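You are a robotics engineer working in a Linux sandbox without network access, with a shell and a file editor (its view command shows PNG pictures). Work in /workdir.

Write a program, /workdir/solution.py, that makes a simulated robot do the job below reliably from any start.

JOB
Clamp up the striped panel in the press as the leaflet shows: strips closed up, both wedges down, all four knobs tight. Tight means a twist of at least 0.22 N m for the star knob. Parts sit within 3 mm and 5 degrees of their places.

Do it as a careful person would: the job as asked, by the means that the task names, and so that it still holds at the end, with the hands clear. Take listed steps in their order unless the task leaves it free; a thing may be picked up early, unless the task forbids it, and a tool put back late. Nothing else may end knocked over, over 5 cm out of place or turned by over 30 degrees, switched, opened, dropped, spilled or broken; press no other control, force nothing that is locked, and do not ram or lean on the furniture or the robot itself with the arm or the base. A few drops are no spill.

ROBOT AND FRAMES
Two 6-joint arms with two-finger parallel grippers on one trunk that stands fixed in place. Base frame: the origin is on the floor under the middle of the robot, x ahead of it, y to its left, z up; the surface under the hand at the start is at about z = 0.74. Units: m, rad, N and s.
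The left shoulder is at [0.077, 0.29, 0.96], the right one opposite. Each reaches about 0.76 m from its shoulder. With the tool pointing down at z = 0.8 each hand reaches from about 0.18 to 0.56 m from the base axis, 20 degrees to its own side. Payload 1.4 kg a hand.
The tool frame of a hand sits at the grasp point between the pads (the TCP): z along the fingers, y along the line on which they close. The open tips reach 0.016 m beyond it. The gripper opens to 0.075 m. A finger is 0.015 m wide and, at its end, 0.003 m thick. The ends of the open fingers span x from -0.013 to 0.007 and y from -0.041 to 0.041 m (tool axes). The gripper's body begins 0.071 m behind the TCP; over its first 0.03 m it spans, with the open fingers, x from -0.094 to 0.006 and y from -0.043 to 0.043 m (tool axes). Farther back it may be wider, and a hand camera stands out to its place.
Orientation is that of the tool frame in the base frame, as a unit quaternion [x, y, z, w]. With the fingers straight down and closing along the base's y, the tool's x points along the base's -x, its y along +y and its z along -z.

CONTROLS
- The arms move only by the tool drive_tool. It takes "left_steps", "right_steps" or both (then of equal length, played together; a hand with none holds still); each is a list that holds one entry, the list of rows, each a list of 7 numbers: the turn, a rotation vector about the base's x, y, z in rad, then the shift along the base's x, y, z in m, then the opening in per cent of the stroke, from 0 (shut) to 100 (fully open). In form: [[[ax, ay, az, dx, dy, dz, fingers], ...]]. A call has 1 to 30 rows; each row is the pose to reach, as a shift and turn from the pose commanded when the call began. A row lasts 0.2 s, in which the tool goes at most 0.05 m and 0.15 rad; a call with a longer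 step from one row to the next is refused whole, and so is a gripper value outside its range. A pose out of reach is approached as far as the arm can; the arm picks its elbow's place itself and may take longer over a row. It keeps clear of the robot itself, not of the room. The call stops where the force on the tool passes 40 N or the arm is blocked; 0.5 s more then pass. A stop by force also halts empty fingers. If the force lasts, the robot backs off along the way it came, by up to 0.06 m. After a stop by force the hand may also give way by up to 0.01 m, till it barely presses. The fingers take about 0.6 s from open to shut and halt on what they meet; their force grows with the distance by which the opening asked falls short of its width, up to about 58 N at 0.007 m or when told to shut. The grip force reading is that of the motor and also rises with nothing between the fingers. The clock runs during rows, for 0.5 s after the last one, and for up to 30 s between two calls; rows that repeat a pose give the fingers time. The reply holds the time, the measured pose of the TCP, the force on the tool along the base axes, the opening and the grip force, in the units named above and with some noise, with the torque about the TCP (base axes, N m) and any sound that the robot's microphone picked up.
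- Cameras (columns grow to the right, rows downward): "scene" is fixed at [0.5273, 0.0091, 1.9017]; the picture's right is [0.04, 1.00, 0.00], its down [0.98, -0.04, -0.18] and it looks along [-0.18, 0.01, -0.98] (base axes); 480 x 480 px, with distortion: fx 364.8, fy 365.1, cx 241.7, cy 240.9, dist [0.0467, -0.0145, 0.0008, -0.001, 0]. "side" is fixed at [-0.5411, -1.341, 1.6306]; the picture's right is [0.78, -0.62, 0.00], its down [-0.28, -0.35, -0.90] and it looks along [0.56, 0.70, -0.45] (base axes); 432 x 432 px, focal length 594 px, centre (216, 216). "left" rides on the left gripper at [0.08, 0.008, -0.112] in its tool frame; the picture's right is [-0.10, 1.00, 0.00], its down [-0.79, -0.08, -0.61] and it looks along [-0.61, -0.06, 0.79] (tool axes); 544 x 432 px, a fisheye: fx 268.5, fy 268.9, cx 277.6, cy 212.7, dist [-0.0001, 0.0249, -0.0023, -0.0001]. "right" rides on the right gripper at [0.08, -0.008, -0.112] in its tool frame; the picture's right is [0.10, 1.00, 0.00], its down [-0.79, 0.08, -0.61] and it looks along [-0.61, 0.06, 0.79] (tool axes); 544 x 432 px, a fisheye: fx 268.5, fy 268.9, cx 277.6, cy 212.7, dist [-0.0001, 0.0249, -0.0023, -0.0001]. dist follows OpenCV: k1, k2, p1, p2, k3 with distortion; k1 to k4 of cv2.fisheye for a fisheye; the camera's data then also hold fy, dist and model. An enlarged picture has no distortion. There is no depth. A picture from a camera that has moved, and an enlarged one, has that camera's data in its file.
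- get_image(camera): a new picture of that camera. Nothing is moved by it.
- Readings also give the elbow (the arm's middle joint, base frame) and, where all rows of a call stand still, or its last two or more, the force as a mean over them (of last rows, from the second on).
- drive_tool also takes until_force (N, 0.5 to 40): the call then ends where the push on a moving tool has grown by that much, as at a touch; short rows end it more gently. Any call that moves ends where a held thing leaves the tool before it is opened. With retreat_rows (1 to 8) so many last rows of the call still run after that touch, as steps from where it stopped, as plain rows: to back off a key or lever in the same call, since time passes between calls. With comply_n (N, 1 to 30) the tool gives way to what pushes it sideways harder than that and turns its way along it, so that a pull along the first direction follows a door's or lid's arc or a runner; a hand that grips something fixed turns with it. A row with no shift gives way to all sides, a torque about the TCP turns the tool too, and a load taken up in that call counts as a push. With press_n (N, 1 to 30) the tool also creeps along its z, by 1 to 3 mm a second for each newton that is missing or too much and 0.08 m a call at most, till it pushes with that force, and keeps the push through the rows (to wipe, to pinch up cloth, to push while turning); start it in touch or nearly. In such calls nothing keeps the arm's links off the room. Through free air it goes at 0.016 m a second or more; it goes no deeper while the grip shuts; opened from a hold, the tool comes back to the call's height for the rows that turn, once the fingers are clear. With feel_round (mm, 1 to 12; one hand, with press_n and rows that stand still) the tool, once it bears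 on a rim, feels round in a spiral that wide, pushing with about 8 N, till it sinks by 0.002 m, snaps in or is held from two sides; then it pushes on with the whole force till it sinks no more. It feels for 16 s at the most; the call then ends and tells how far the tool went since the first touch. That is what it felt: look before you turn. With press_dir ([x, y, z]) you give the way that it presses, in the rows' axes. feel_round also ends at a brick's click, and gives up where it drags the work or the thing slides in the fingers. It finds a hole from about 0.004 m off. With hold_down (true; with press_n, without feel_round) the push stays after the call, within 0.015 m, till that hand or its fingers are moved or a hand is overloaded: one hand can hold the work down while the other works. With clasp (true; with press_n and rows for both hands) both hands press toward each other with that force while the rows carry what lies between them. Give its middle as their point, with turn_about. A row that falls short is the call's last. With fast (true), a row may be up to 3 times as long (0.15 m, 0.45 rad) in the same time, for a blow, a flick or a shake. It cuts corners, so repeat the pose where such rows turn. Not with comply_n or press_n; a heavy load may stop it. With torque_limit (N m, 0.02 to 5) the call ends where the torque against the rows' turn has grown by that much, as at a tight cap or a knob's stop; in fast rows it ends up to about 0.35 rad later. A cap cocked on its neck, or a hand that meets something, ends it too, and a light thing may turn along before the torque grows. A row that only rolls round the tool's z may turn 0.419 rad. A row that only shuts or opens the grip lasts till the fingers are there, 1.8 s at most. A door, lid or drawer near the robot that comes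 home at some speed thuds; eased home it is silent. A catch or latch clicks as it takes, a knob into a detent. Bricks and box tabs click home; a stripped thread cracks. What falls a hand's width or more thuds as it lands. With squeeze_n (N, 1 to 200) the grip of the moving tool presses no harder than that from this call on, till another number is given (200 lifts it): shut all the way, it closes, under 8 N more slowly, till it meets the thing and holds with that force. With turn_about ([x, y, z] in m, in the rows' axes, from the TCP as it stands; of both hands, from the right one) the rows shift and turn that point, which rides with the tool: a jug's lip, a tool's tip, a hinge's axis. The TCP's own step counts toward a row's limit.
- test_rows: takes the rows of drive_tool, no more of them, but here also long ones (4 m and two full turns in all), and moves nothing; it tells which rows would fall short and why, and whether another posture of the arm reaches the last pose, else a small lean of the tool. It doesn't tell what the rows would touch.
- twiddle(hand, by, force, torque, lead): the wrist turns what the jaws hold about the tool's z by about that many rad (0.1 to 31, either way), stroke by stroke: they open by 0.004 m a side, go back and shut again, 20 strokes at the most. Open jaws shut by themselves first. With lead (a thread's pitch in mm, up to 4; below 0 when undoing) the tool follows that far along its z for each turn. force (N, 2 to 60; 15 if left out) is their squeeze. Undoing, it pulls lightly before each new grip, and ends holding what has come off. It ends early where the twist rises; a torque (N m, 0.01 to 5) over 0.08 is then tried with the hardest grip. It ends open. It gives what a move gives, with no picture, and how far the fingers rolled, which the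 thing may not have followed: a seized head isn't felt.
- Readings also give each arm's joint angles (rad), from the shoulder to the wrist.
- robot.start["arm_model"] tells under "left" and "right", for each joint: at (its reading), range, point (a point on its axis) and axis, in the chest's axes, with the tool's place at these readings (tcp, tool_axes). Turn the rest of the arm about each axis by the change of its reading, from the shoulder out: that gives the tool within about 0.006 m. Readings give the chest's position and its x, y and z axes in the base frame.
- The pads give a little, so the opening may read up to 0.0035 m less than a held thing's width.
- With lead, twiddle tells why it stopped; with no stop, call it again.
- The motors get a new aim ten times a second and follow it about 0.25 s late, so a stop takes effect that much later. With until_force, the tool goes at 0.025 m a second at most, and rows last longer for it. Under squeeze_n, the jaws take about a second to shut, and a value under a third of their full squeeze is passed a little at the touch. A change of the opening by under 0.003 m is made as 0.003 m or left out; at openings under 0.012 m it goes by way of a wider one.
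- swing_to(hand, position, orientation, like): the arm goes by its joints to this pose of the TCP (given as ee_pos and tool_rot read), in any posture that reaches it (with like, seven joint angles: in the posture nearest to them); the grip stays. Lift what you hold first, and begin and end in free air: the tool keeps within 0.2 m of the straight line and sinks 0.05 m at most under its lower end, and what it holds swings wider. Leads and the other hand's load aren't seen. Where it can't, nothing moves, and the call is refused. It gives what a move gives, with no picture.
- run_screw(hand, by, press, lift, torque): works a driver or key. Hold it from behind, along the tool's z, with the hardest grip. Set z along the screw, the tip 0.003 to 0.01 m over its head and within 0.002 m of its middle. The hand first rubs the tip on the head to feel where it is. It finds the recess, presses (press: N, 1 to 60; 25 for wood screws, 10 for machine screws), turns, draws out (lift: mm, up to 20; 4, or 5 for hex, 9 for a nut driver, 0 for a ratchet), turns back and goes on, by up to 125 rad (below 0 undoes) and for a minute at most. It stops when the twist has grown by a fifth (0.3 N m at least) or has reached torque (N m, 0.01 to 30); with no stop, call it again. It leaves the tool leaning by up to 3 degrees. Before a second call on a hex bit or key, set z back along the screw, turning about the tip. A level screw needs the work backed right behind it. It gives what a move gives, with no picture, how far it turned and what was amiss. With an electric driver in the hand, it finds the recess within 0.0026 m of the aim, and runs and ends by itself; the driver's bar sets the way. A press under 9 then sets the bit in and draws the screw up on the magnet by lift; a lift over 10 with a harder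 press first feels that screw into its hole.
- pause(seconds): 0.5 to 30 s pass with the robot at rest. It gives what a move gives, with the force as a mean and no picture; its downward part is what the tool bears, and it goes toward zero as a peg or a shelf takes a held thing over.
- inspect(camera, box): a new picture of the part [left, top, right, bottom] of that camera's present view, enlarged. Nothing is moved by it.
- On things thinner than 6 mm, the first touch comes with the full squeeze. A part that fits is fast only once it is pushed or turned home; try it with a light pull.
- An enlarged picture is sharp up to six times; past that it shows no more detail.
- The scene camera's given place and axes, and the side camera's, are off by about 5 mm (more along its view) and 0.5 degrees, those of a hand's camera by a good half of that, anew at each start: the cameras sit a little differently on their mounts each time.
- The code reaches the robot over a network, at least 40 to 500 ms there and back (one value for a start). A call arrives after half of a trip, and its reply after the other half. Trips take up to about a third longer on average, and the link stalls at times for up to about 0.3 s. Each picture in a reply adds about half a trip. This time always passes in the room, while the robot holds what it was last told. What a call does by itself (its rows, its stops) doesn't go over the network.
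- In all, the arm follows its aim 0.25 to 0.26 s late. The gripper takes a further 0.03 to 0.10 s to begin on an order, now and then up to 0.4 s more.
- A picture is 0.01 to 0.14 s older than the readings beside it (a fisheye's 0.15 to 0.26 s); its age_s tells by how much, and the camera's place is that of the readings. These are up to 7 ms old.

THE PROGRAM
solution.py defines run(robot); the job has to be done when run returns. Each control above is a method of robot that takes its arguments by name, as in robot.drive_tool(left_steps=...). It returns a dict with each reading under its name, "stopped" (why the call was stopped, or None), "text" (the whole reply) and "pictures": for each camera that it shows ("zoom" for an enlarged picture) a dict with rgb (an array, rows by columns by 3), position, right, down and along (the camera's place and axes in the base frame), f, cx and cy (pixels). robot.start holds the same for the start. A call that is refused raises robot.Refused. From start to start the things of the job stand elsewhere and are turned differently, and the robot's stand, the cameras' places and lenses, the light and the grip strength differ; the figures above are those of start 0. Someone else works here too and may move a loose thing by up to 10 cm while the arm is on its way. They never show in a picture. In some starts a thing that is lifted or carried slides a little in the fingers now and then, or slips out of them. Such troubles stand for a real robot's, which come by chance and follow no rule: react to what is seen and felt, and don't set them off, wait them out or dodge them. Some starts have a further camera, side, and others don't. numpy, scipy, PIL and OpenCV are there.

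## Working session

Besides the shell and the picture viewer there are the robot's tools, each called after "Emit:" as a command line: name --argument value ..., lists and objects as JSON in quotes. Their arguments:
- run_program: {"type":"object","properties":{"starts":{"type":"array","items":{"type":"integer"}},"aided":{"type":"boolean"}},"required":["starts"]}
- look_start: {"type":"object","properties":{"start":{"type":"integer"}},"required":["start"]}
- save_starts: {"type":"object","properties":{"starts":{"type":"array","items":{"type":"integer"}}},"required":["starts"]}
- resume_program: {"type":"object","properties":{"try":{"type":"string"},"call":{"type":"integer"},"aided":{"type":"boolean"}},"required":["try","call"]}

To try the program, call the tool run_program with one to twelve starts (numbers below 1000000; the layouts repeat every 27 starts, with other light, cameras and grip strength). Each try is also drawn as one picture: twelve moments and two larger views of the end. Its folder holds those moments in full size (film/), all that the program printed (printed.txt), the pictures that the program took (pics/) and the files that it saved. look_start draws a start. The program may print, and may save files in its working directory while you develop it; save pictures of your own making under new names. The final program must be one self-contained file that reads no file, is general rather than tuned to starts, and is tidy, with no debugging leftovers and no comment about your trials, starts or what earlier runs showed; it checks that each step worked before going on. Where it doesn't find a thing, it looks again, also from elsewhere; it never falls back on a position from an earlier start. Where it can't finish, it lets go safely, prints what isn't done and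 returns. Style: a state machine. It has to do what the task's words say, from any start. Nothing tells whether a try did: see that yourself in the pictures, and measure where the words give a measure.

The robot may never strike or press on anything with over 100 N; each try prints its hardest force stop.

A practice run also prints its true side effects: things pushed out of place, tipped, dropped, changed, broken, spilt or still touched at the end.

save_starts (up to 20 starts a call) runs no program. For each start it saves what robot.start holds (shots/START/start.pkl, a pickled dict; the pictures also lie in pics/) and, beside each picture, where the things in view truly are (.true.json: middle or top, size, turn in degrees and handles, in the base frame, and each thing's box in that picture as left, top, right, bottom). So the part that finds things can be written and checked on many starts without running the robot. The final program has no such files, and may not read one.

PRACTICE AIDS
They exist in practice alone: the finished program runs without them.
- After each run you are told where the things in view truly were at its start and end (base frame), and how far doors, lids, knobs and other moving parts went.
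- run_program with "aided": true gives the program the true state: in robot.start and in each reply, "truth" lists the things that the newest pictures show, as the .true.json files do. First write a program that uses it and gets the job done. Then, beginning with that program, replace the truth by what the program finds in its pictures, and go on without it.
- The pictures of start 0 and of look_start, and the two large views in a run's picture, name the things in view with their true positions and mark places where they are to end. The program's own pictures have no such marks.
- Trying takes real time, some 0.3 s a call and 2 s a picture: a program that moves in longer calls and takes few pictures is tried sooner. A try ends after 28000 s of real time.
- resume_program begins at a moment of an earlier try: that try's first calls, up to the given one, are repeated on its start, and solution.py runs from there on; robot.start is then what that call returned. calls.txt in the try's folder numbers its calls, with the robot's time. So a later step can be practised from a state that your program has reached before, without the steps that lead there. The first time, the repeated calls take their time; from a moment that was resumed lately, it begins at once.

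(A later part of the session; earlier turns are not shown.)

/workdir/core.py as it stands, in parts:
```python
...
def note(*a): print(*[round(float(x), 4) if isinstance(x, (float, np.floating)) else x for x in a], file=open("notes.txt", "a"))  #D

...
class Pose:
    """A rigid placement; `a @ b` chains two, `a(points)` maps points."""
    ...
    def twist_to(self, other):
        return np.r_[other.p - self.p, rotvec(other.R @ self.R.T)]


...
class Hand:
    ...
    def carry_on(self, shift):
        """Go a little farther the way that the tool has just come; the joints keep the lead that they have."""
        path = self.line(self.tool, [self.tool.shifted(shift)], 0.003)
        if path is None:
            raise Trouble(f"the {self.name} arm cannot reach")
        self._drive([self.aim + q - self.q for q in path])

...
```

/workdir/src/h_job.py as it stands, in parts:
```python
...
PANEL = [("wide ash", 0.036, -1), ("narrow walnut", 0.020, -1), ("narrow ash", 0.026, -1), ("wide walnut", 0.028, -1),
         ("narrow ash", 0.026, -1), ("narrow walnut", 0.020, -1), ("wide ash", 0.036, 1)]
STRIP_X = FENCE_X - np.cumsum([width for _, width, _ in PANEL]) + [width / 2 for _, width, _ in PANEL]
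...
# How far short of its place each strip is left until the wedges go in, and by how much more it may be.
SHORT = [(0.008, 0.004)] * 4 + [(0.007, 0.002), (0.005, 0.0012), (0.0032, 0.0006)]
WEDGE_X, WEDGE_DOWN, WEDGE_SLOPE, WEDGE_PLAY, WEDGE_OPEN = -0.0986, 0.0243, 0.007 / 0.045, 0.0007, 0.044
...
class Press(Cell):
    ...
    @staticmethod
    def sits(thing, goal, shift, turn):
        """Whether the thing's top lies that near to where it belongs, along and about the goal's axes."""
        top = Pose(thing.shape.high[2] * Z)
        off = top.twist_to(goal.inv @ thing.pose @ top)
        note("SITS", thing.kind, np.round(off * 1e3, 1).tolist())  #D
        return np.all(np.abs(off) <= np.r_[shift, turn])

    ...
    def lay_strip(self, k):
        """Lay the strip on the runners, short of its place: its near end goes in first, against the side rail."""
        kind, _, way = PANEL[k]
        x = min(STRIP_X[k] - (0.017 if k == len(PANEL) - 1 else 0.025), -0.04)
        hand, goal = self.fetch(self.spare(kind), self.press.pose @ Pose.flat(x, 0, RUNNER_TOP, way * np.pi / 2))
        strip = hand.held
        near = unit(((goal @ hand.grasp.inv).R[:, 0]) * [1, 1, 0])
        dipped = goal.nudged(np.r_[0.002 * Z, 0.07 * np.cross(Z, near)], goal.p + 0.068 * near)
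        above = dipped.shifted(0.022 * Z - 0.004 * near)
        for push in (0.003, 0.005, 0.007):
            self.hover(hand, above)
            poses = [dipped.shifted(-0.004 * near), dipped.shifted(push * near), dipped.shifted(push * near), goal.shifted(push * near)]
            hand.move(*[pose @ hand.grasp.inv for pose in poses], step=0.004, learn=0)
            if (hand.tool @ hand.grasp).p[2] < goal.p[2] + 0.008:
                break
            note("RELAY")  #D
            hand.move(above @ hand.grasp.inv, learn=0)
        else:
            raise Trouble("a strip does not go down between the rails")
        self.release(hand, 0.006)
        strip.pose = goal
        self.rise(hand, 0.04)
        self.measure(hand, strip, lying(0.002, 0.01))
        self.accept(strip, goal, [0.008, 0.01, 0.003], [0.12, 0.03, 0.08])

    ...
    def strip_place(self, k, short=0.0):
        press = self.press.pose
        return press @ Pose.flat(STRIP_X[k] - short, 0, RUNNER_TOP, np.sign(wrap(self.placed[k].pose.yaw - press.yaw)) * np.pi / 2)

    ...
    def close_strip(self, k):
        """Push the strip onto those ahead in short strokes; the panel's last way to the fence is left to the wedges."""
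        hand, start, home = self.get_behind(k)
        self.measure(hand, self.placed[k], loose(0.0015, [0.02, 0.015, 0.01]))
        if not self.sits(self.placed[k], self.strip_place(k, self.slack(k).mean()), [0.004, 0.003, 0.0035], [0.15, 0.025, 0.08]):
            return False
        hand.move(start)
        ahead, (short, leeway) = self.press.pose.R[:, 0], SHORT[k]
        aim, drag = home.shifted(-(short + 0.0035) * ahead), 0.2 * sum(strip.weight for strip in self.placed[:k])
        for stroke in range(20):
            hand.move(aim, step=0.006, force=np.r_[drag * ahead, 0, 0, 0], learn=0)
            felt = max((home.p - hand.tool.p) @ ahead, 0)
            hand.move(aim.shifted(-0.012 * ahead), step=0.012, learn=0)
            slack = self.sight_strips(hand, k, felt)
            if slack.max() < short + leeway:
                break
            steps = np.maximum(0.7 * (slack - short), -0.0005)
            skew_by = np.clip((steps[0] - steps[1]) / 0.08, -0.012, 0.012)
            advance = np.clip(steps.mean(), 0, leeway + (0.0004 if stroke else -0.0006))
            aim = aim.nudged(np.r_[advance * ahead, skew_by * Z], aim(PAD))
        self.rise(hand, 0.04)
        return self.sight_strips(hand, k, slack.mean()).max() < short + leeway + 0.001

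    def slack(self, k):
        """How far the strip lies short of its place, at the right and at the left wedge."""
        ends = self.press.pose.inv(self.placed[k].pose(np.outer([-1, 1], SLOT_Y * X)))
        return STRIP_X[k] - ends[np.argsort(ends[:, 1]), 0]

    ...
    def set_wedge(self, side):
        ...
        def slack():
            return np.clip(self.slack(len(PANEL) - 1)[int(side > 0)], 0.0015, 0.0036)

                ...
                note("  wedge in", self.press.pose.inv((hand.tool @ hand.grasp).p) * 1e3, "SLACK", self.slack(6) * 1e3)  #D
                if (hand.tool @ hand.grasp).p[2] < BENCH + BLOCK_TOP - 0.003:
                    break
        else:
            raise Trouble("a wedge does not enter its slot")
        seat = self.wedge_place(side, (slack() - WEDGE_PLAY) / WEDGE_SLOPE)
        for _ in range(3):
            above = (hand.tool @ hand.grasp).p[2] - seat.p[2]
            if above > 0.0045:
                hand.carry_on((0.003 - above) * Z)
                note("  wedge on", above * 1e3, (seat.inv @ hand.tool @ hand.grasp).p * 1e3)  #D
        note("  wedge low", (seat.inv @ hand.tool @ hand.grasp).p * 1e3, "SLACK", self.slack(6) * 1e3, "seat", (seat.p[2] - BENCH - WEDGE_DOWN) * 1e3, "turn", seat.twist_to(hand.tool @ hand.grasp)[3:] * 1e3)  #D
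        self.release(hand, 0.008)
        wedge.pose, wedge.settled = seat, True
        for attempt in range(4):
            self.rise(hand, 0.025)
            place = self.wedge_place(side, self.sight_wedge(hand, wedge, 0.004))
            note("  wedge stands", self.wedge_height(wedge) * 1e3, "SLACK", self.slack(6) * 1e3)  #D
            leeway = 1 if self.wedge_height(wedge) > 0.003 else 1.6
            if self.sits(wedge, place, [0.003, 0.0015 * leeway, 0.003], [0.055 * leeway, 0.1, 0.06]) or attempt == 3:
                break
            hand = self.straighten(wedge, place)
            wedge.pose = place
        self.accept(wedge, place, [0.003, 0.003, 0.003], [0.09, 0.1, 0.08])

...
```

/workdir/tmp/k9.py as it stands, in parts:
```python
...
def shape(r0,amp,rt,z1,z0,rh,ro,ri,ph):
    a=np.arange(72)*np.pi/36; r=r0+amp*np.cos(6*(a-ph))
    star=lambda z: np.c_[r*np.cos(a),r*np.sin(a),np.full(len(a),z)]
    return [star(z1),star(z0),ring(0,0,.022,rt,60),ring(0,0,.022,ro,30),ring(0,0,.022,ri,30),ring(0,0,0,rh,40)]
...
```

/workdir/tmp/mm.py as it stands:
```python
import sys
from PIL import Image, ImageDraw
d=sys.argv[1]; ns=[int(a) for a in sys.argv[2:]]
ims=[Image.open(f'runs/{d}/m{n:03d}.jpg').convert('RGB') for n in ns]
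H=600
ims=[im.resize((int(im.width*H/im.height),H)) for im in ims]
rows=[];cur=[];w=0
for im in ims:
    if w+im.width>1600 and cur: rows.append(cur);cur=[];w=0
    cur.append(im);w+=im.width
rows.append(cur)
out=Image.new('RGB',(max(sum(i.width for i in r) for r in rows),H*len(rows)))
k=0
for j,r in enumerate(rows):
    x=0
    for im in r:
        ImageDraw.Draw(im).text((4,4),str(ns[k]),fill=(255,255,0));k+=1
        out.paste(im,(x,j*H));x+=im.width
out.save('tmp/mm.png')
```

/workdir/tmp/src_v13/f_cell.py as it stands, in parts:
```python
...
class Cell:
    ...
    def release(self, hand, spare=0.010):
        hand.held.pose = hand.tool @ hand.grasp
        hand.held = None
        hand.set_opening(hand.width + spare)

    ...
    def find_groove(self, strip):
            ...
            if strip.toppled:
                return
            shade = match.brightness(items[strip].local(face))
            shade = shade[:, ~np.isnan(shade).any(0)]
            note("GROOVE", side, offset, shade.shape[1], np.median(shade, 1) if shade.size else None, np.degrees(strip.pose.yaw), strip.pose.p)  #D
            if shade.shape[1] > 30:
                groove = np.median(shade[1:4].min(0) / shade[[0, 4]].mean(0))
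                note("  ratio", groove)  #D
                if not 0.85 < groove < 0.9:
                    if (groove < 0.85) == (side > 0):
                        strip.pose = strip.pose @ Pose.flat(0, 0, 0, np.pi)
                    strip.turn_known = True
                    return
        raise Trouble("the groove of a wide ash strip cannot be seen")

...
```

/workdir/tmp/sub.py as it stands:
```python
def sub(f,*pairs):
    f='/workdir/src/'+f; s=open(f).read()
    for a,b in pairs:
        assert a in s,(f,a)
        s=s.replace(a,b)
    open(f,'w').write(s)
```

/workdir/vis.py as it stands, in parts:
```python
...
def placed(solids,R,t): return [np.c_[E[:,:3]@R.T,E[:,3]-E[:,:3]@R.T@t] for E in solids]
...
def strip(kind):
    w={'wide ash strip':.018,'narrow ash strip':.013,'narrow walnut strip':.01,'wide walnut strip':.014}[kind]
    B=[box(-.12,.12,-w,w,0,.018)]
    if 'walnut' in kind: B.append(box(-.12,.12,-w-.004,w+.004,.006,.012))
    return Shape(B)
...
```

```bash
cd /workdir; rm -f tmp/keep.txt; grep -v -E 'guess|still|^CALL|twist' runs/088_start478/notes.txt | cut -c1-250 | sed -n '/^STATE LAY_STRIP 290/,/^STATE SET_WEDGE/p' | head -60;  python tmp/mm.py 088_start478 $(sed -n '/^STATE LAY_STRIP 290/,/^strip 6/p' runs/088_start478/notes.txt | awk '/ pic /{print $2}' | tail -4 | head -3)
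```

```text
STATE LAY_STRIP 290 575.0
FETCH wide ash left lean 0.72  cost 2.5 2 [0.42 0.39 0.74] 0.0 direct
move right 22 dq [-4.37 -7.98  0.52 -3.15  3.59  0.38] dp [-1.27 -0.4   0.89] F [ 0.9 -1.9  1.8] [ 0.06  0.05 -0.01] w 0.0503
move left 18 dq [-0.53  1.2   0.87  4.12  1.79 -6.42] dp [-1.52  0.36 -1.14] F [1.6 1.2 2.2] [0.08 0.09 0.  ] w 0.0469
look left agree 0.9787 cam [ 0.02 -0.08 -0.44 -0.11  0.59  0.01] [('wide ash', 121, 0.98, 0.94)]
  pic 60
pick wide ash seen off [-0.35  0.26  0.    0.    0.   -0.45] 0.96
move left 4 dq [ 3.13  3.07 -0.41  4.87  4.62 -3.19] dp [-1.32 -0.57 -1.55] F [0.5 0.2 2.2] [ 0.02  0.06 -0.01] w 0.0469
move left 2 dq [-1.5   1.88  0.37  7.29  1.51 -2.75] dp [-2.2   0.29 -1.6 ] F [-0.9 -0.4  1.6] [0.01 0.08 0.02] w 0.0469
arrived [-1.59  0.56 -0.89] [-0.9 -0.4  1.6]
gripped wide ash 0.0355 0.036 off [0.47 0.53 0.11]
move left 3 dq [-0.85 -3.03  0.54  3.22 -0.54  1.88] dp [-0.4   0.02  0.49] F [ 0.1  0.  -3.8] [ 0.   -0.04 -0.01] w 0.0355
look left agree 0.934 cam [0. 0. 0. 0. 0. 0.] [('wide ash', 93, 0.93, 0.82)]
  pic 61
  grasp change [-0.38 -0.23  0.54  4.27 -4.91  0.76]
move left 21 dq [ 2.21 -3.77  0.98 -6.48  0.49  8.17] dp [ 0.26 -1.68  2.03] F [0.8 0.7 0.8] [ 0.1   0.08 -0.03] w 0.0355
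look left agree 0.9312 cam [ 0.01 -0.41 -0.54  0.39  1.32 -1.14] [('press', 225, 0.86, 0.0), ('narrow ash', 102, 1.0, 1.0), ('narrow walnut', 95, 0.99, 0.98), ('wide walnut', 110, 0.98, 1.0), ('narrow walnut', 125, 0.84, 0.65), ('narrow ash', 104, 0.
  pic 62
  grasp change [ 0.16 -0.07 -0.09  0.39  1.75  1.01]
move left 11 dq [  0.37  -9.06   9.06 -15.63  -7.55   4.32] dp [ 0.37 -2.06  3.36] F [-4.5  3.5  0.8] [0.01 0.01 0.02] w 0.0355
move left 4 dq [-0.61  3.66 -0.77  0.78  0.38 -2.44] dp [ 0.04  0.51 -1.64] F [ 0.1 -0.7 -1.9] [-0.04 -0.05 -0.04] w 0.0417
look left agree 0.802 cam [-0.16 -0.28 -0.35 -1.2   0.34  0.3 ] [('press', 318, 0.71, 0.0), ('narrow ash', 110, 0.98, 0.16), ('narrow walnut', 105, 0.96, 0.88), ('wide walnut', 116, 1.0, 1.0), ('narrow walnut', 200, 0.34, 0.32), ('narrow ash', 111, 0
  pic 63
SITS wide ash [0.1, -0.2, -0.0, 0.0, -0.0, -13.6]
STATE CLOSE_STRIP 309 613.8
move left 24 dq [-0.41 -8.66  9.   -9.32 -1.69 -1.19] dp [ 0.47 -0.63  2.02] F [ 1.3 -0.5  0.6] [ 0.05  0.06 -0.02] w 0.0496
look left agree 0.9526 cam [ 0.08  0.08 -0.35  1.22  3.09 -0.46] [('press', 634, 0.92, 0.0), ('bar', 150, 1.0, 1.0), ('narrow ash', 61, 0.98, 0.96), ('narrow walnut', 57, 1.0, 1.0), ('wide walnut', 69, 0.96, 0.84), ('narrow walnut', 106, 0.95, 0.92),
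  pic 64
SITS wide ash [0.5, 0.0, 0.0, -2.3, -0.0, -12.2]
move left 4 dq [ 0.15 -3.72  4.   -5.23 -1.85 -2.35] dp [ 0.13 -0.64  0.87] F [ 2.4 -2.8  1.3] [ 0.05  0.1  -0.04] w 0.0496
move left 4 dq [ 0.31 -6.58  1.05 -0.45  3.66  1.81] dp [ 0.9  -0.45  3.08] F [-4.2  3.4  0.3] [ 0.07 -0.01  0.04] w 0.0496
move left 2 dq [-2.08 10.49 -2.37 -1.68 -1.17  0.1 ] dp [ 0.25  1.11 -4.5 ] F [ 4.3 -4.  -1.9] [ 0.01  0.06 -0.02] w 0.0496
look left agree 0.9295 cam [-0.12 -0.19  0.21 -0.83  1.   -0.67] [('press', 560, 0.88, 0.0), ('bar', 131, 1.0, 1.0), ('narrow ash', 46, 1.0, 1.0), ('narrow walnut', 49, 1.0, 1.0), ('wide walnut', 51, 0.98, 0.9), ('narrow walnut', 69, 0.99, 0.81), ('n
  pic 65
strip 6 short 5.7973 slack [6.9  6.53] [2.84 2.32 2.11 1.67 1.41 1.49]
move left 3 dq [-1.44 -0.83 -5.58 -1.45  0.57  1.36] dp [ 2.06 -1.05  2.01] F [ 1.1 -2.3  1.2] [ 0.05 -0.01  0.05] w 0.0496
move left 2 dq [-2.15  1.02  5.36 -4.51 -3.08 -1.72] dp [-0.05  1.04 -1.84] F [ 4.  -4.5 -1.3] [ 0.01  0.03 -0.1 ] w 0.0496
look left agree 0.9399 cam [ 0.25  0.08 -0.22  0.92 -0.29 -0.2 ] [('press', 570, 0.91, 0.0), ('bar', 131, 1.0, 1.0), ('narrow ash', 46, 0.99, 0.83), ('narrow walnut', 49, 1.0, 1.0), ('wide walnut', 51, 0.98, 0.9), ('narrow walnut', 71, 0.94, 0.87), (
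  pic 66
strip 6 short 4.6295 slack [4.35 5.04] [2.91 2.25 1.99 1.59 1.47 1.31]
move left 3 dq [ -1.53   0.88 -11.43   2.4    3.85   5.61] dp [ 2.84 -1.2   2.68] F [-6.9  6.9  2.5] [-0.04 -0.13  0.04] w 0.0496
move left 2 dq [-3.2  15.53 -4.94  1.2  -0.07 -1.48] dp [ 0.29  2.29 -6.37] F [ 2.7 -1.6 -0.8] [ 0.04 -0.01  0.  ] w 0.0496
look left agree 0.9115 cam [ 0.03 -0.1   0.14 -0.54 -0.18 -0.27] [('press', 564, 0.87, 0.0), ('bar', 128, 1.0, 1.0), ('narrow ash', 45, 1.0, 1.0), ('narrow walnut', 40, 1.0, 1.0), ('wide walnut', 50, 0.98, 0.9), ('narrow walnut', 66, 0.74, 0.68), ('n
  pic 67
strip 6 short 2.8527 slack [3.56 3.66] [2.74 2.13 2.06 1.6  1.46 1.66]
move left 4 dq [-0.71  3.65  7.33 -6.57  0.26 -2.67] dp [-0.32  1.14 -3.64] F [-2.1  1.3 -1.6] [-0.06 -0.07  0.03] w 0.0496
look left agree 0.9379 cam [-0.13  0.31  0.02  0.05  0.16  0.09] [('press', 652, 0.91, 0.0), ('bar', 141, 1.0, 0.97), ('narrow ash', 58, 1.0, 1.0), ('narrow walnut', 53, 1.0, 1.0), ('wide walnut', 72, 0.99, 0.92), ('narrow walnut', 102, 0.75, 0.73), 
  pic 68
strip 6 short 3.6115 slack [3.47 3.54] [2.28 1.81 1.66 1.31 1.19 3.22]
STATE SET_WEDGE 328 642.9
```

View /workdir/tmp/mm.png

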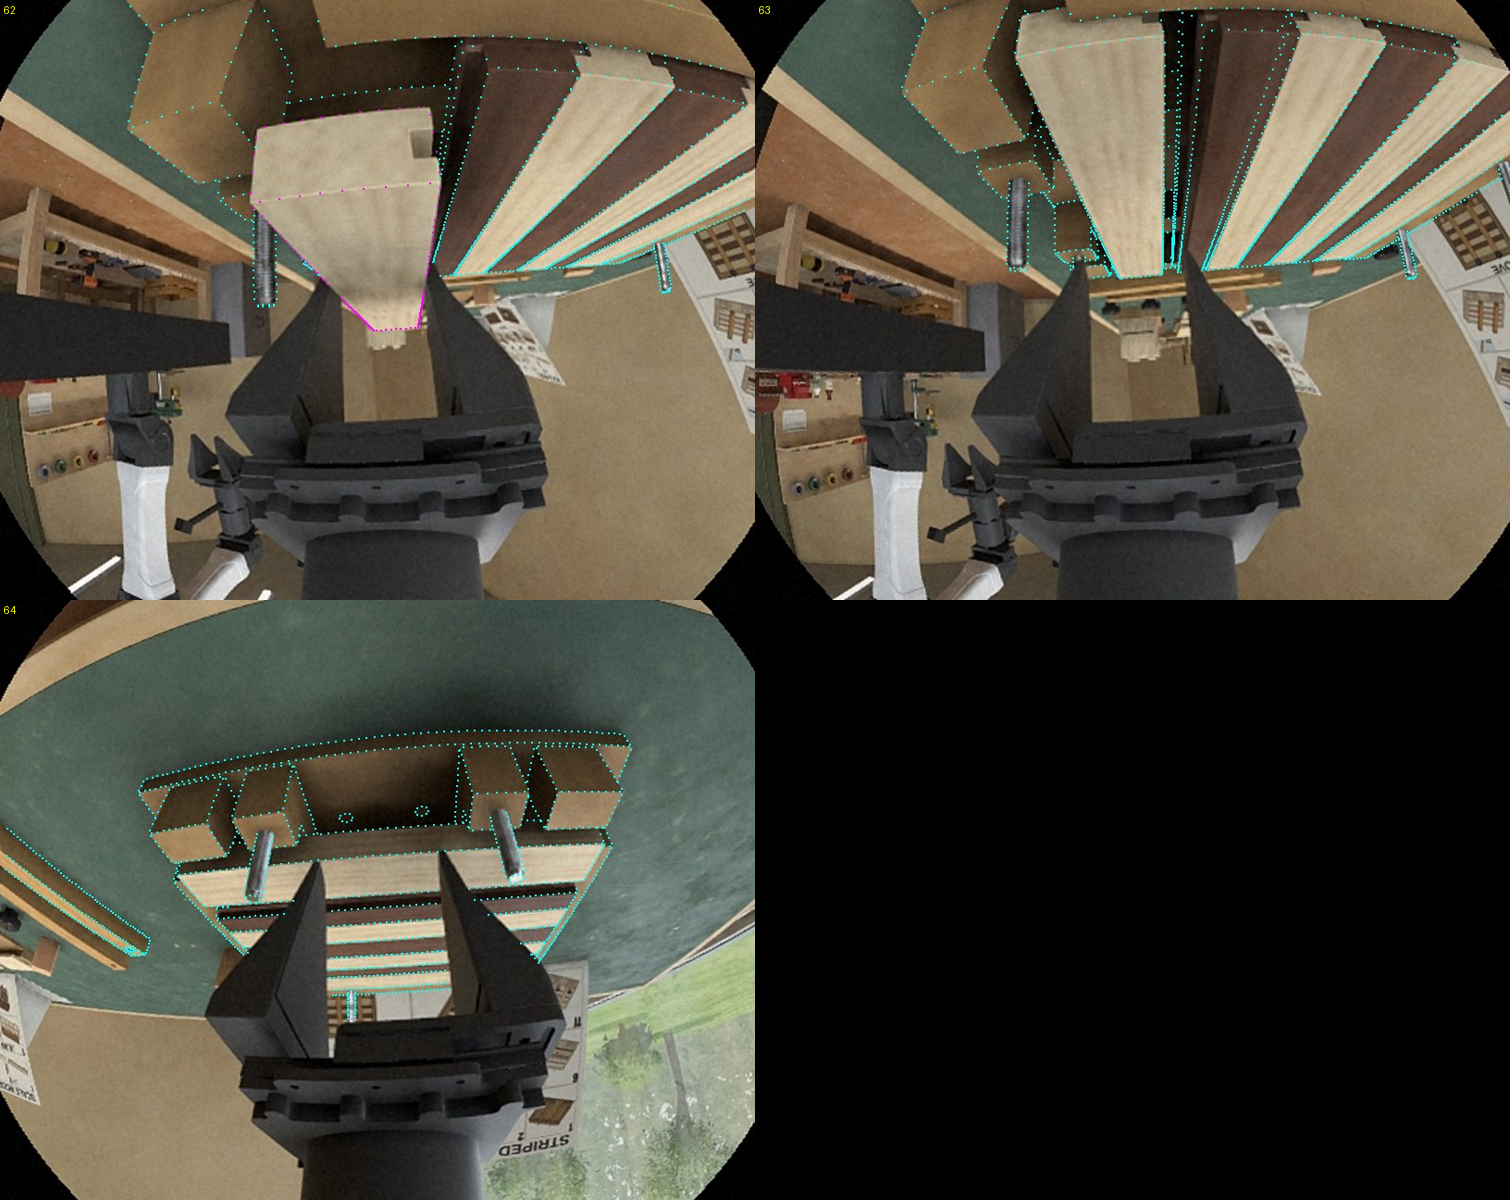

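```bash
cd /workdir/tmp; python - <<'E'
from sub import sub
sub('f_cell.py',("""                if not 0.85 < groove < 0.9:
""","""                if groove < 0.85 or 0.92 < groove < 1.03:
"""))
sub('h_job.py',
("""    def sits(thing, goal, shift, turn):
        \"\"\"Whether the thing's top lies that near to where it belongs, along and about the goal's axes.\"\"\"
        top = Pose(thing.shape.high[2] * Z)
        off = top.twist_to(goal.inv @ thing.pose @ top)
""","""    def sits(thing, goal, shift, turn):
        \"\"\"Whether the thing's top, or a wedge's middle, lies that near to where it belongs, along and about the goal's axes.\"\"\"
        mark = Pose((thing.shape.middle if thing.kind == "wedge" else thing.shape.high) * Z)
        off = mark.twist_to(goal.inv @ thing.pose @ mark)
"""),
("""        kind, _, way = PANEL[k]
        x = min(STRIP_X[k] - (0.017 if k == len(PANEL) - 1 else 0.025), -0.04)
""","""        kind, _, way = PANEL[k]
        room, spare = (0.0195, 0.004) if k == len(PANEL) - 1 else (0.025, 0.006)
        x = min(STRIP_X[k] - room, -0.04)
"""),
("""        self.release(hand, 0.006)
        strip.pose = goal
""","""        self.release(hand, spare)
        strip.pose = goal
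"""),
("""        if not self.sits(self.placed[k], self.strip_place(k, self.slack(k).mean()), [0.004, 0.003, 0.0035], [0.15, 0.025, 0.08]):
""","""        note("strip", k, "before", self.slack(k) * 1e3, np.array([self.slack(j).mean() for j in range(k)]) * 1e3)  #D
        if not self.sits(self.placed[k], self.strip_place(k, self.slack(k).mean()), [0.004, 0.003, 0.0035], [0.15, 0.025, 0.08]):
"""),
("""            if slack.max() < short + leeway:
                break
            steps = np.maximum(0.7 * (slack - short), -0.0005)
""","""            panel = np.median([self.slack(j).mean() for j in range(k + 1)])
            if slack.max() < short + leeway and slack.mean() < panel + leeway + 0.0007:
                break
            steps = np.maximum(0.7 * (slack - min(short, panel + 0.0005)), -0.0005)
"""),
("""            if above > 0.0045:
                hand.carry_on((0.003 - above) * Z)
""","""            if above > 0.003:
                hand.carry_on((0.0015 - above) * Z)
"""),
("""[0.003, 0.0015 * leeway, 0.003], [0.055 * leeway, 0.1, 0.06])""","""[0.003, 0.0015 * leeway, 0.003], [0.05 * leeway, 0.1, 0.06])"""),
("(0.005, 0.0012), (0.0032, 0.0006)]","(0.0048, 0.0012), (0.0032, 0.0006)]"),
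)
E
cd ..; ./freeze.sh; cat tmp/halt.txt
```

```text
SET_BAR
```

Emit:
run_program --starts '[478,475,459,462,468,472,476,479]' --aided true

```text
start 478: the program ran to its end; ended at 954 s after 526 calls; force stops 0; side effects: none; picture: runs/089_start478/film.png
truly, at the start (base frame, m): wide ash strip middle [0.448, 0.239, 0.749], turned 3.0 degrees; narrow walnut strip middle [0.633, 0.31, 0.749], turned 2.0 degrees; narrow ash strip middle [0.471, -0.25, 0.749], turned 3.0 degrees; wide walnut strip middle [0.494, -0.316, 0.749], turned -1.0 degrees; narrow ash strip middle [0.482, 0.185, 0.749], turned 0.0 degrees; narrow walnut strip middle [0.516, 0.12, 0.749], turned -2.0 degrees; wide ash strip middle [0.42, 0.389, 0.749], turned -174.0 degrees; press wedge middle [0.587, -0.563, 0.763], turned 39.0 degrees; oak clamping bar middle [0.455, -0.388, 0.75], turned -84.0 degrees; press wedge middle [0.63, -0.26, 0.763], turned 14.0 degrees; oak clamping bar middle [0.501, -0.452, 0.75], turned -88.0 degrees; star knob middle [0.429, -0.572, 0.751], turned 99.0 degrees; star knob middle [0.352, -0.583, 0.751], turned 164.0 degrees; star knob middle [0.502, -0.549, 0.751], turned 69.0 degrees; star knob middle [0.757, -0.318, 0.751], turned 64.0 degrees; model divider middle [0.395, -0.673, 0.8], turned -90.0 degrees
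truly, at the end (base frame, m): wide ash strip middle [0.605, -0.07, 0.781], turned -90.0 degrees; narrow walnut strip middle [0.477, -0.07, 0.781], turned -90.0 degrees; narrow ash strip middle [0.554, -0.069, 0.781], turned 90.0 degrees; wide walnut strip middle [0.527, -0.07, 0.781], turned 90.0 degrees; narrow ash strip middle [0.5, -0.069, 0.781], turned -90.0 degrees; narrow walnut strip middle [0.577, -0.069, 0.781], turned -90.0 degrees; wide ash strip middle [0.449, -0.069, 0.781], turned 90.0 degrees; press wedge middle [0.417, -0.169, 0.785], turned -90.0 degrees; oak clamping bar middle [0.455, -0.388, 0.75], turned -84.0 degrees; press wedge middle [0.417, 0.029, 0.787], turned -90.0 degrees; oak clamping bar middle [0.501, -0.452, 0.75], turned -88.0 degrees; star knob middle [0.429, -0.572, 0.751], turned 99.0 degrees; star knob middle [0.352, -0.583, 0.751], turned 164.0 degrees; star knob middle [0.502, -0.549, 0.751], turned 69.0 degrees; star knob middle [0.757, -0.318, 0.751], turned 64.0 degrees; model divider middle [0.395, -0.673, 0.8], turned -90.0 degrees

start 475: the program ran to its end; ended at 1006 s after 607 calls; force stops 0; side effects: none; picture: runs/089_start475/film.png
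truly, at the start (base frame, m): wide ash strip middle [0.534, 0.247, 0.749], turned 1.0 degrees; narrow walnut strip middle [0.634, 0.324, 0.749], turned 177.0 degrees; narrow ash strip middle [0.561, -0.282, 0.749], turned -3.0 degrees; wide walnut strip middle [0.507, -0.338, 0.749], turned 1.0 degrees; narrow ash strip middle [0.508, 0.189, 0.749], turned -3.0 degrees; narrow walnut strip middle [0.623, 0.115, 0.749], turned -175.0 degrees; wide ash strip middle [0.479, 0.399, 0.749], turned -180.0 degrees; press wedge middle [0.75, -0.149, 0.763], turned 171.0 degrees; oak clamping bar middle [0.578, -0.397, 0.75], turned -91.0 degrees; press wedge middle [0.395, -0.141, 0.763], turned 83.0 degrees; oak clamping bar middle [0.551, -0.461, 0.75], turned -93.0 degrees; star knob middle [0.705, -0.594, 0.751], turned 164.0 degrees; star knob middle [0.36, -0.244, 0.751], turned 104.0 degrees; star knob middle [0.45, -0.59, 0.751], turned 45.0 degrees; star knob middle [0.619, -0.553, 0.751], turned -5.0 degrees; model divider middle [0.445, -0.673, 0.8], turned -90.0 degrees
truly, at the end (base frame, m): wide ash strip middle [0.655, -0.07, 0.781], turned -90.0 degrees; narrow walnut strip middle [0.627, -0.069, 0.781], turned 90.0 degrees; narrow ash strip middle [0.604, -0.07, 0.781], turned 90.0 degrees; wide walnut strip middle [0.577, -0.07, 0.781], turned 90.0 degrees; narrow ash strip middle [0.55, -0.07, 0.781], turned -90.0 degrees; narrow walnut strip middle [0.527, -0.069, 0.781], turned 90.0 degrees; wide ash strip middle [0.499, -0.07, 0.781], turned 90.0 degrees; press wedge middle [0.467, 0.03, 0.785], turned -90.0 degrees; oak clamping bar middle [0.578, -0.397, 0.75], turned -91.0 degrees; press wedge middle [0.467, -0.169, 0.787], turned -90.0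 degrees; oak clamping bar middle [0.551, -0.461, 0.75], turned -93.0 degrees; star knob middle [0.705, -0.594, 0.751], turned 164.0 degrees; star knob middle [0.36, -0.244, 0.751], turned 104.0 degrees; star knob middle [0.45, -0.59, 0.751], turned 45.0 degrees; star knob middle [0.619, -0.553, 0.751], turned -5.0 degrees

start 459: the program ran to its end; ended at 908 s after 521 calls; force stops 0; side effects: none; picture: runs/089_start459/film.png
truly, at the start (base frame, m): wide ash strip middle [0.506, 0.343, 0.749], turned 11.0 degrees; narrow walnut strip middle [0.342, 0.349, 0.749], turned -162.0 degrees; narrow ash strip middle [0.47, -0.206, 0.749], turned -1.0 degrees; wide walnut strip middle [0.393, -0.263, 0.749], turned 3.0 degrees; narrow ash strip middle [0.452, 0.236, 0.749], turned -10.0 degrees; narrow walnut strip middle [0.419, 0.16, 0.749], turned 3.0 degrees; wide ash strip middle [0.425, 0.44, 0.749], turned 179.0 degrees; press wedge middle [0.621, -0.441, 0.763], turned -93.0 degrees; oak clamping bar middle [0.467, -0.337, 0.75], turned -96.0 degrees; press wedge middle [0.311, -0.138, 0.763], turned 19.0 degrees; oak clamping bar middle [0.435, -0.394, 0.75], turned -90.0 degrees; star knob middle [0.442, -0.487, 0.751], turned -8.0 degrees; star knob middle [0.629, -0.222, 0.751], turned -93.0 degrees; star knob middle [0.327, -0.513, 0.751], turned -93.0 degrees; star knob middle [0.286, -0.456, 0.751], turned 7.0 degrees; model divider middle [0.345, -0.623, 0.8], turned -90.0 degrees
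truly, at the end (base frame, m): wide ash strip middle [0.555, -0.02, 0.781], turned -90.0 degrees; narrow walnut strip middle [0.427, -0.019, 0.781], turned 90.0 degrees; narrow ash strip middle [0.504, -0.019, 0.781], turned 90.0 degrees; wide walnut strip middle [0.477, -0.02, 0.781], turned 90.0 degrees; narrow ash strip middle [0.45, -0.02, 0.781], turned -90.0 degrees; narrow walnut strip middle [0.527, -0.019, 0.781], turned -90.0 degrees; wide ash strip middle [0.399, -0.02, 0.781], turned 90.0 degrees; press wedge middle [0.367, -0.121, 0.784], turned -90.0 degrees; oak clamping bar middle [0.467, -0.337, 0.75], turned -96.0 degrees; press wedge middle [0.367, 0.079, 0.787], turned -90.0 degrees; oak clamping bar middle [0.435, -0.394, 0.75], turned -90.0 degrees; star knob middle [0.442, -0.487, 0.751], turned -8.0 degrees; star knob middle [0.629, -0.222, 0.751], turned -93.0 degrees; star knob middle [0.327, -0.513, 0.751], turned -93.0 degrees; star knob middle [0.286, -0.456, 0.751], turned 7.0 degrees; model divider middle [0.345, -0.623, 0.8], turned -90.0 degrees

start 462: the program ran to its end; ended at 949 s after 589 calls; force stops 0; side effects: none; picture: runs/089_start462/film.png
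truly, at the start (base frame, m): wide ash strip middle [0.475, 0.296, 0.749], turned 0.0 degrees; narrow walnut strip middle [0.465, 0.482, 0.749], turned 175.0 degrees; narrow ash strip middle [0.489, -0.21, 0.749], turned 0.0 degrees; wide walnut strip middle [0.475, -0.271, 0.749], turned -1.0 degrees; narrow ash strip middle [0.482, 0.235, 0.749], turned 0.0 degrees; narrow walnut strip middle [0.45, 0.16, 0.749], turned -1.0 degrees; wide ash strip middle [0.475, 0.419, 0.749], turned -180.0 degrees; press wedge middle [0.706, -0.332, 0.763], turned 164.0 degrees; oak clamping bar middle [0.485, -0.336, 0.75], turned -90.0 degrees; press wedge middle [0.635, -0.465, 0.763], turned -31.0 degrees; oak clamping bar middle [0.485, -0.394, 0.75], turned -90.0 degrees; star knob middle [0.314, -0.353, 0.751], turned 82.0 degrees; star knob middle [0.422, -0.491, 0.751], turned -149.0 degrees; star knob middle [0.334, -0.455, 0.751], turned -92.0 degrees; star knob middle [0.692, -0.403, 0.751], turned -127.0 degrees
truly, at the end (base frame, m): wide ash strip middle [0.604, -0.019, 0.781], turned -90.0 degrees; narrow walnut strip middle [0.476, -0.02, 0.781], turned 90.0 degrees; narrow ash strip middle [0.553, -0.02, 0.781], turned 90.0 degrees; wide walnut strip middle [0.526, -0.021, 0.781], turned 90.0 degrees; narrow ash strip middle [0.499, -0.021, 0.781], turned -90.0 degrees; narrow walnut strip middle [0.576, -0.019, 0.781], turned -90.0 degrees; wide ash strip middle [0.448, -0.021, 0.781], turned 90.0 degrees; press wedge middle [0.417, 0.081, 0.787], turned -90.0 degrees; oak clamping bar middle [0.485, -0.336, 0.75], turned -90.0 degrees; press wedge middle [0.417, -0.119, 0.786], turned -90.0 degrees; oak clamping bar middle [0.485, -0.394, 0.75],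 turned -90.0 degrees; star knob middle [0.314, -0.353, 0.751], turned 82.0 degrees; star knob middle [0.422, -0.491, 0.751], turned -149.0 degrees; star knob middle [0.334, -0.455, 0.751], turned -92.0 degrees; star knob middle [0.692, -0.403, 0.751], turned -127.0 degrees; model divider middle [0.395, -0.623, 0.8], turned -90.0 degrees
recovering: the narrow ash is not where it was expected

start 468: the program ran to its end; ended at 1099 s after 622 calls; force stops 0; side effects: none; picture: runs/089_start468/film.png
truly, at the start (base frame, m): wide ash strip middle [0.389, 0.245, 0.749], turned -3.0 degrees; narrow walnut strip middle [0.373, 0.333, 0.749], turned 9.0 degrees; narrow ash strip middle [0.514, -0.281, 0.749], turned 3.0 degrees; wide walnut strip middle [0.44, -0.335, 0.749], turned 0.0 degrees; narrow ash strip middle [0.432, 0.185, 0.749], turned 0.0 degrees; narrow walnut strip middle [0.47, 0.13, 0.749], turned -5.0 degrees; wide ash strip middle [0.454, 0.383, 0.749], turned -179.0 degrees; press wedge middle [0.662, -0.169, 0.763], turned -6.0 degrees; oak clamping bar middle [0.433, -0.391, 0.75], turned -87.0 degrees; press wedge middle [0.722, -0.435, 0.763], turned -92.0 degrees; oak clamping bar middle [0.461, -0.474, 0.75], turned -83.0 degrees; star knob middle [0.265, -0.331, 0.751], turned 111.0 degrees; star knob middle [0.683, -0.494, 0.751], turned 162.0 degrees; star knob middle [0.408, -0.585, 0.751], turned 140.0 degrees; star knob middle [0.273, -0.472, 0.751], turned 24.0 degrees; model divider middle [0.345, -0.673, 0.8], turned -90.0 degrees
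truly, at the end (base frame, m): wide ash strip middle [0.554, -0.071, 0.781], turned -90.0 degrees; narrow walnut strip middle [0.526, -0.07, 0.781], turned -90.0 degrees; narrow ash strip middle [0.503, -0.07, 0.781], turned 90.0 degrees; wide walnut strip middle [0.476, -0.07, 0.781], turned 90.0 degrees; narrow ash strip middle [0.449, -0.07, 0.781], turned -90.0 degrees; narrow walnut strip middle [0.426, -0.071, 0.781], turned -90.0 degrees; wide ash strip middle [0.398, -0.071, 0.781], turned 90.0 degrees; press wedge middle [0.367, 0.029, 0.787], turned -90.0 degrees; oak clamping bar middle [0.433, -0.391, 0.75], turned -87.0 degrees; press wedge middle [0.367, -0.171, 0.787], turned -90.0 degrees; oak clamping bar middle [0.461, -0.474, 0.75], turned -83.0 degrees; star knob middle [0.265, -0.331, 0.751], turned 111.0 degrees; star knob middle [0.683, -0.494, 0.751], turned 162.0 degrees; star knob middle [0.408, -0.585, 0.751], turned 140.0 degrees; star knob middle [0.273, -0.472, 0.751], turned 24.0 degrees; model divider middle [0.345, -0.673, 0.8], turned -90.0 degrees
recovering: the left arm stopped: stopped in row 20 (left hand): the held thing left the tool; the commanded pose is now the measured one
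recovering: the fingers do not get down beside the wedge

start 472: the program ran to its end; ended at 904 s after 541 calls; force stops 0; side effects: none; picture: runs/089_start472/film.png
truly, at the start (base frame, m): wide ash strip middle [0.41, 0.301, 0.749], turned 2.0 degrees; narrow walnut strip middle [0.33, 0.38, 0.749], turned -178.0 degrees; narrow ash strip middle [0.38, -0.198, 0.749], turned -1.0 degrees; wide walnut strip middle [0.36, -0.268, 0.749], turned -6.0 degrees; narrow ash strip middle [0.467, 0.234, 0.749], turned 2.0 degrees; narrow walnut strip middle [0.453, 0.182, 0.749], turned 2.0 degrees; wide ash strip middle [0.377, 0.433, 0.749], turned 179.0 degrees; press wedge middle [0.58, -0.119, 0.763], turned -168.0 degrees; oak clamping bar middle [0.37, -0.334, 0.75], turned -89.0 degrees; press wedge middle [0.573, -0.217, 0.763], turned 90.0 degrees; oak clamping bar middle [0.424, -0.426, 0.75], turned -91.0 degrees; star knob middle [0.516, -0.486, 0.751], turned 46.0 degrees; star knob middle [0.713, -0.306, 0.751], turned -115.0 degrees; star knob middle [0.332, -0.477, 0.751], turned 79.0 degrees; star knob middle [0.45, -0.499, 0.751], turned 60.0 degrees; model divider middle [0.295, -0.623, 0.8], turned -90.0 degrees
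truly, at the end (base frame, m): wide ash strip middle [0.504, -0.021, 0.781], turned -90.0 degrees; narrow walnut strip middle [0.376, -0.019, 0.781], turned 90.0 degrees; narrow ash strip middle [0.453, -0.02, 0.781], turned 90.0 degrees; wide walnut strip middle [0.426, -0.021, 0.781], turned 90.0 degrees; narrow ash strip middle [0.399, -0.02, 0.781], turned -90.0 degrees; narrow walnut strip middle [0.476, -0.02, 0.781], turned -90.0 degrees; wide ash strip middle [0.348, -0.02, 0.781], turned 90.0 degrees; press wedge middle [0.317, 0.08, 0.786], turned -90.0 degrees; oak clamping bar middle [0.37, -0.334, 0.75], turned -89.0 degrees; press wedge middle [0.317, -0.12, 0.787], turned -90.0 degrees; oak clamping bar middle [0.424, -0.426, 0.75], turned -91.0 degrees; star knob middle [0.516, -0.486, 0.751], turned 46.0 degrees; star knob middle [0.713, -0.306, 0.751], turned -115.0 degrees; star knob middle [0.332, -0.477, 0.751], turned 79.0 degrees; star knob middle [0.45, -0.499, 0.751], turned 60.0 degrees; model divider middle [0.295, -0.623, 0.8], turned -90.0 degrees

start 476: the program ran to its end; ended at 767 s after 546 calls; force stops 0; side effects: none; picture: runs/089_start476/film.png
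truly, at the start (base frame, m): wide ash strip middle [0.428, 0.242, 0.749], turned -3.0 degrees; narrow walnut strip middle [0.477, 0.328, 0.749], turned 8.0 degrees; narrow ash strip middle [0.45, -0.243, 0.749], turned -1.0 degrees; wide walnut strip middle [0.482, -0.326, 0.749], turned 5.0 degrees; narrow ash strip middle [0.44, 0.178, 0.749], turned -5.0 degrees; narrow walnut strip middle [0.507, 0.12, 0.749], turned 177.0 degrees; wide ash strip middle [0.429, 0.391, 0.749], turned -177.0 degrees; press wedge middle [0.622, -0.4, 0.763], turned 81.0 degrees; oak clamping bar middle [0.445, -0.401, 0.75], turned -89.0 degrees; press wedge middle [0.285, -0.22, 0.763], turned 20.0 degrees; oak clamping bar middle [0.435, -0.444, 0.75], turned -90.0 degrees; star knob middle [0.396, -0.54, 0.751], turned -78.0 degrees; star knob middle [0.719, -0.425, 0.751], turned 82.0 degrees; star knob middle [0.559, -0.5, 0.751], turned -95.0 degrees; star knob middle [0.257, -0.484, 0.751], turned 92.0 degrees; model divider middle [0.345, -0.673, 0.8], turned -90.0 degrees
truly, at the end (base frame, m): wide ash strip middle [0.554, -0.07, 0.781], turned -90.0 degrees; narrow walnut strip middle [0.426, -0.07, 0.781], turned -90.0 degrees; narrow ash strip middle [0.503, -0.069, 0.781], turned 90.0 degrees; wide walnut strip middle [0.476, -0.071, 0.781], turned 90.0 degrees; narrow ash strip middle [0.449, -0.071, 0.781], turned -90.0 degrees; narrow walnut strip middle [0.526, -0.07, 0.781], turned 90.0 degrees; wide ash strip middle [0.398, -0.07, 0.781], turned 90.0 degrees; press wedge middle [0.367, 0.03, 0.787], turned -90.0 degrees; oak clamping bar middle [0.445, -0.401, 0.75], turned -89.0 degrees; press wedge middle [0.367, -0.17, 0.787], turned -90.0 degrees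; oak clamping bar middle [0.435, -0.444, 0.75], turned -90.0 degrees; star knob middle [0.396, -0.54, 0.751], turned -78.0 degrees; star knob middle [0.719, -0.425, 0.751], turned 82.0 degrees; star knob middle [0.559, -0.5, 0.751], turned -95.0 degrees; star knob middle [0.257, -0.484, 0.751], turned 92.0 degrees; model divider middle [0.345, -0.673, 0.8], turned -90.0 degrees

start 479: the program ran to its end; ended at 725 s after 502 calls; force stops 0; side effects: none; picture: runs/089_start479/film.png
truly, at the start (base frame, m): wide ash strip middle [0.454, 0.29, 0.749], turned -3.0 degrees; narrow walnut strip middle [0.403, 0.368, 0.749], turned -9.0 degrees; narrow ash strip middle [0.476, -0.201, 0.749], turned -1.0 degrees; wide walnut strip middle [0.458, -0.277, 0.749], turned -4.0 degrees; narrow ash strip middle [0.505, 0.229, 0.749], turned 1.0 degrees; narrow walnut strip middle [0.437, 0.165, 0.749], turned -4.0 degrees; wide ash strip middle [0.425, 0.421, 0.749], turned 179.0 degrees; press wedge middle [0.341, -0.151, 0.763], turned -168.0 degrees; oak clamping bar middle [0.53, -0.341, 0.75], turned -88.0 degrees; press wedge middle [0.691, -0.181, 0.763], turned -49.0 degrees; oak clamping bar middle [0.493, -0.401, 0.75], turned -92.0 degrees; star knob middle [0.636, -0.498, 0.751], turned -113.0 degrees; star knob middle [0.304, -0.338, 0.751], turned 177.0 degrees; star knob middle [0.385, -0.529, 0.751], turned -146.0 degrees; star knob middle [0.569, -0.509, 0.751], turned 47.0 degrees; model divider middle [0.395, -0.623, 0.8], turned -90.0 degrees
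truly, at the end (base frame, m): wide ash strip middle [0.604, -0.02, 0.781], turned -90.0 degrees; narrow walnut strip middle [0.476, -0.02, 0.781], turned -90.0 degrees; narrow ash strip middle [0.553, -0.019, 0.781], turned 90.0 degrees; wide walnut strip middle [0.526, -0.02, 0.781], turned 90.0 degrees; narrow ash strip middle [0.499, -0.019, 0.781], turned -90.0 degrees; narrow walnut strip middle [0.576, -0.019, 0.781], turned -90.0 degrees; wide ash strip middle [0.448, -0.02, 0.781], turned 90.0 degrees; press wedge middle [0.417, -0.119, 0.786], turned -90.0 degrees; oak clamping bar middle [0.53, -0.341, 0.75], turned -88.0 degrees; press wedge middle [0.417, 0.081, 0.787], turned -90.0 degrees; oak clamping bar middle [0.493, -0.401, 0.75], turned -92.0 degrees; star knob middle [0.636, -0.498, 0.751], turned -113.0 degrees; star knob middle [0.304, -0.338, 0.751], turned 177.0 degrees; star knob middle [0.385, -0.529, 0.751], turned -146.0 degrees; star knob middle [0.569, -0.509, 0.751], turned 47.0 degrees; model divider middle [0.395, -0.623, 0.8], turned -90.0 degrees
```

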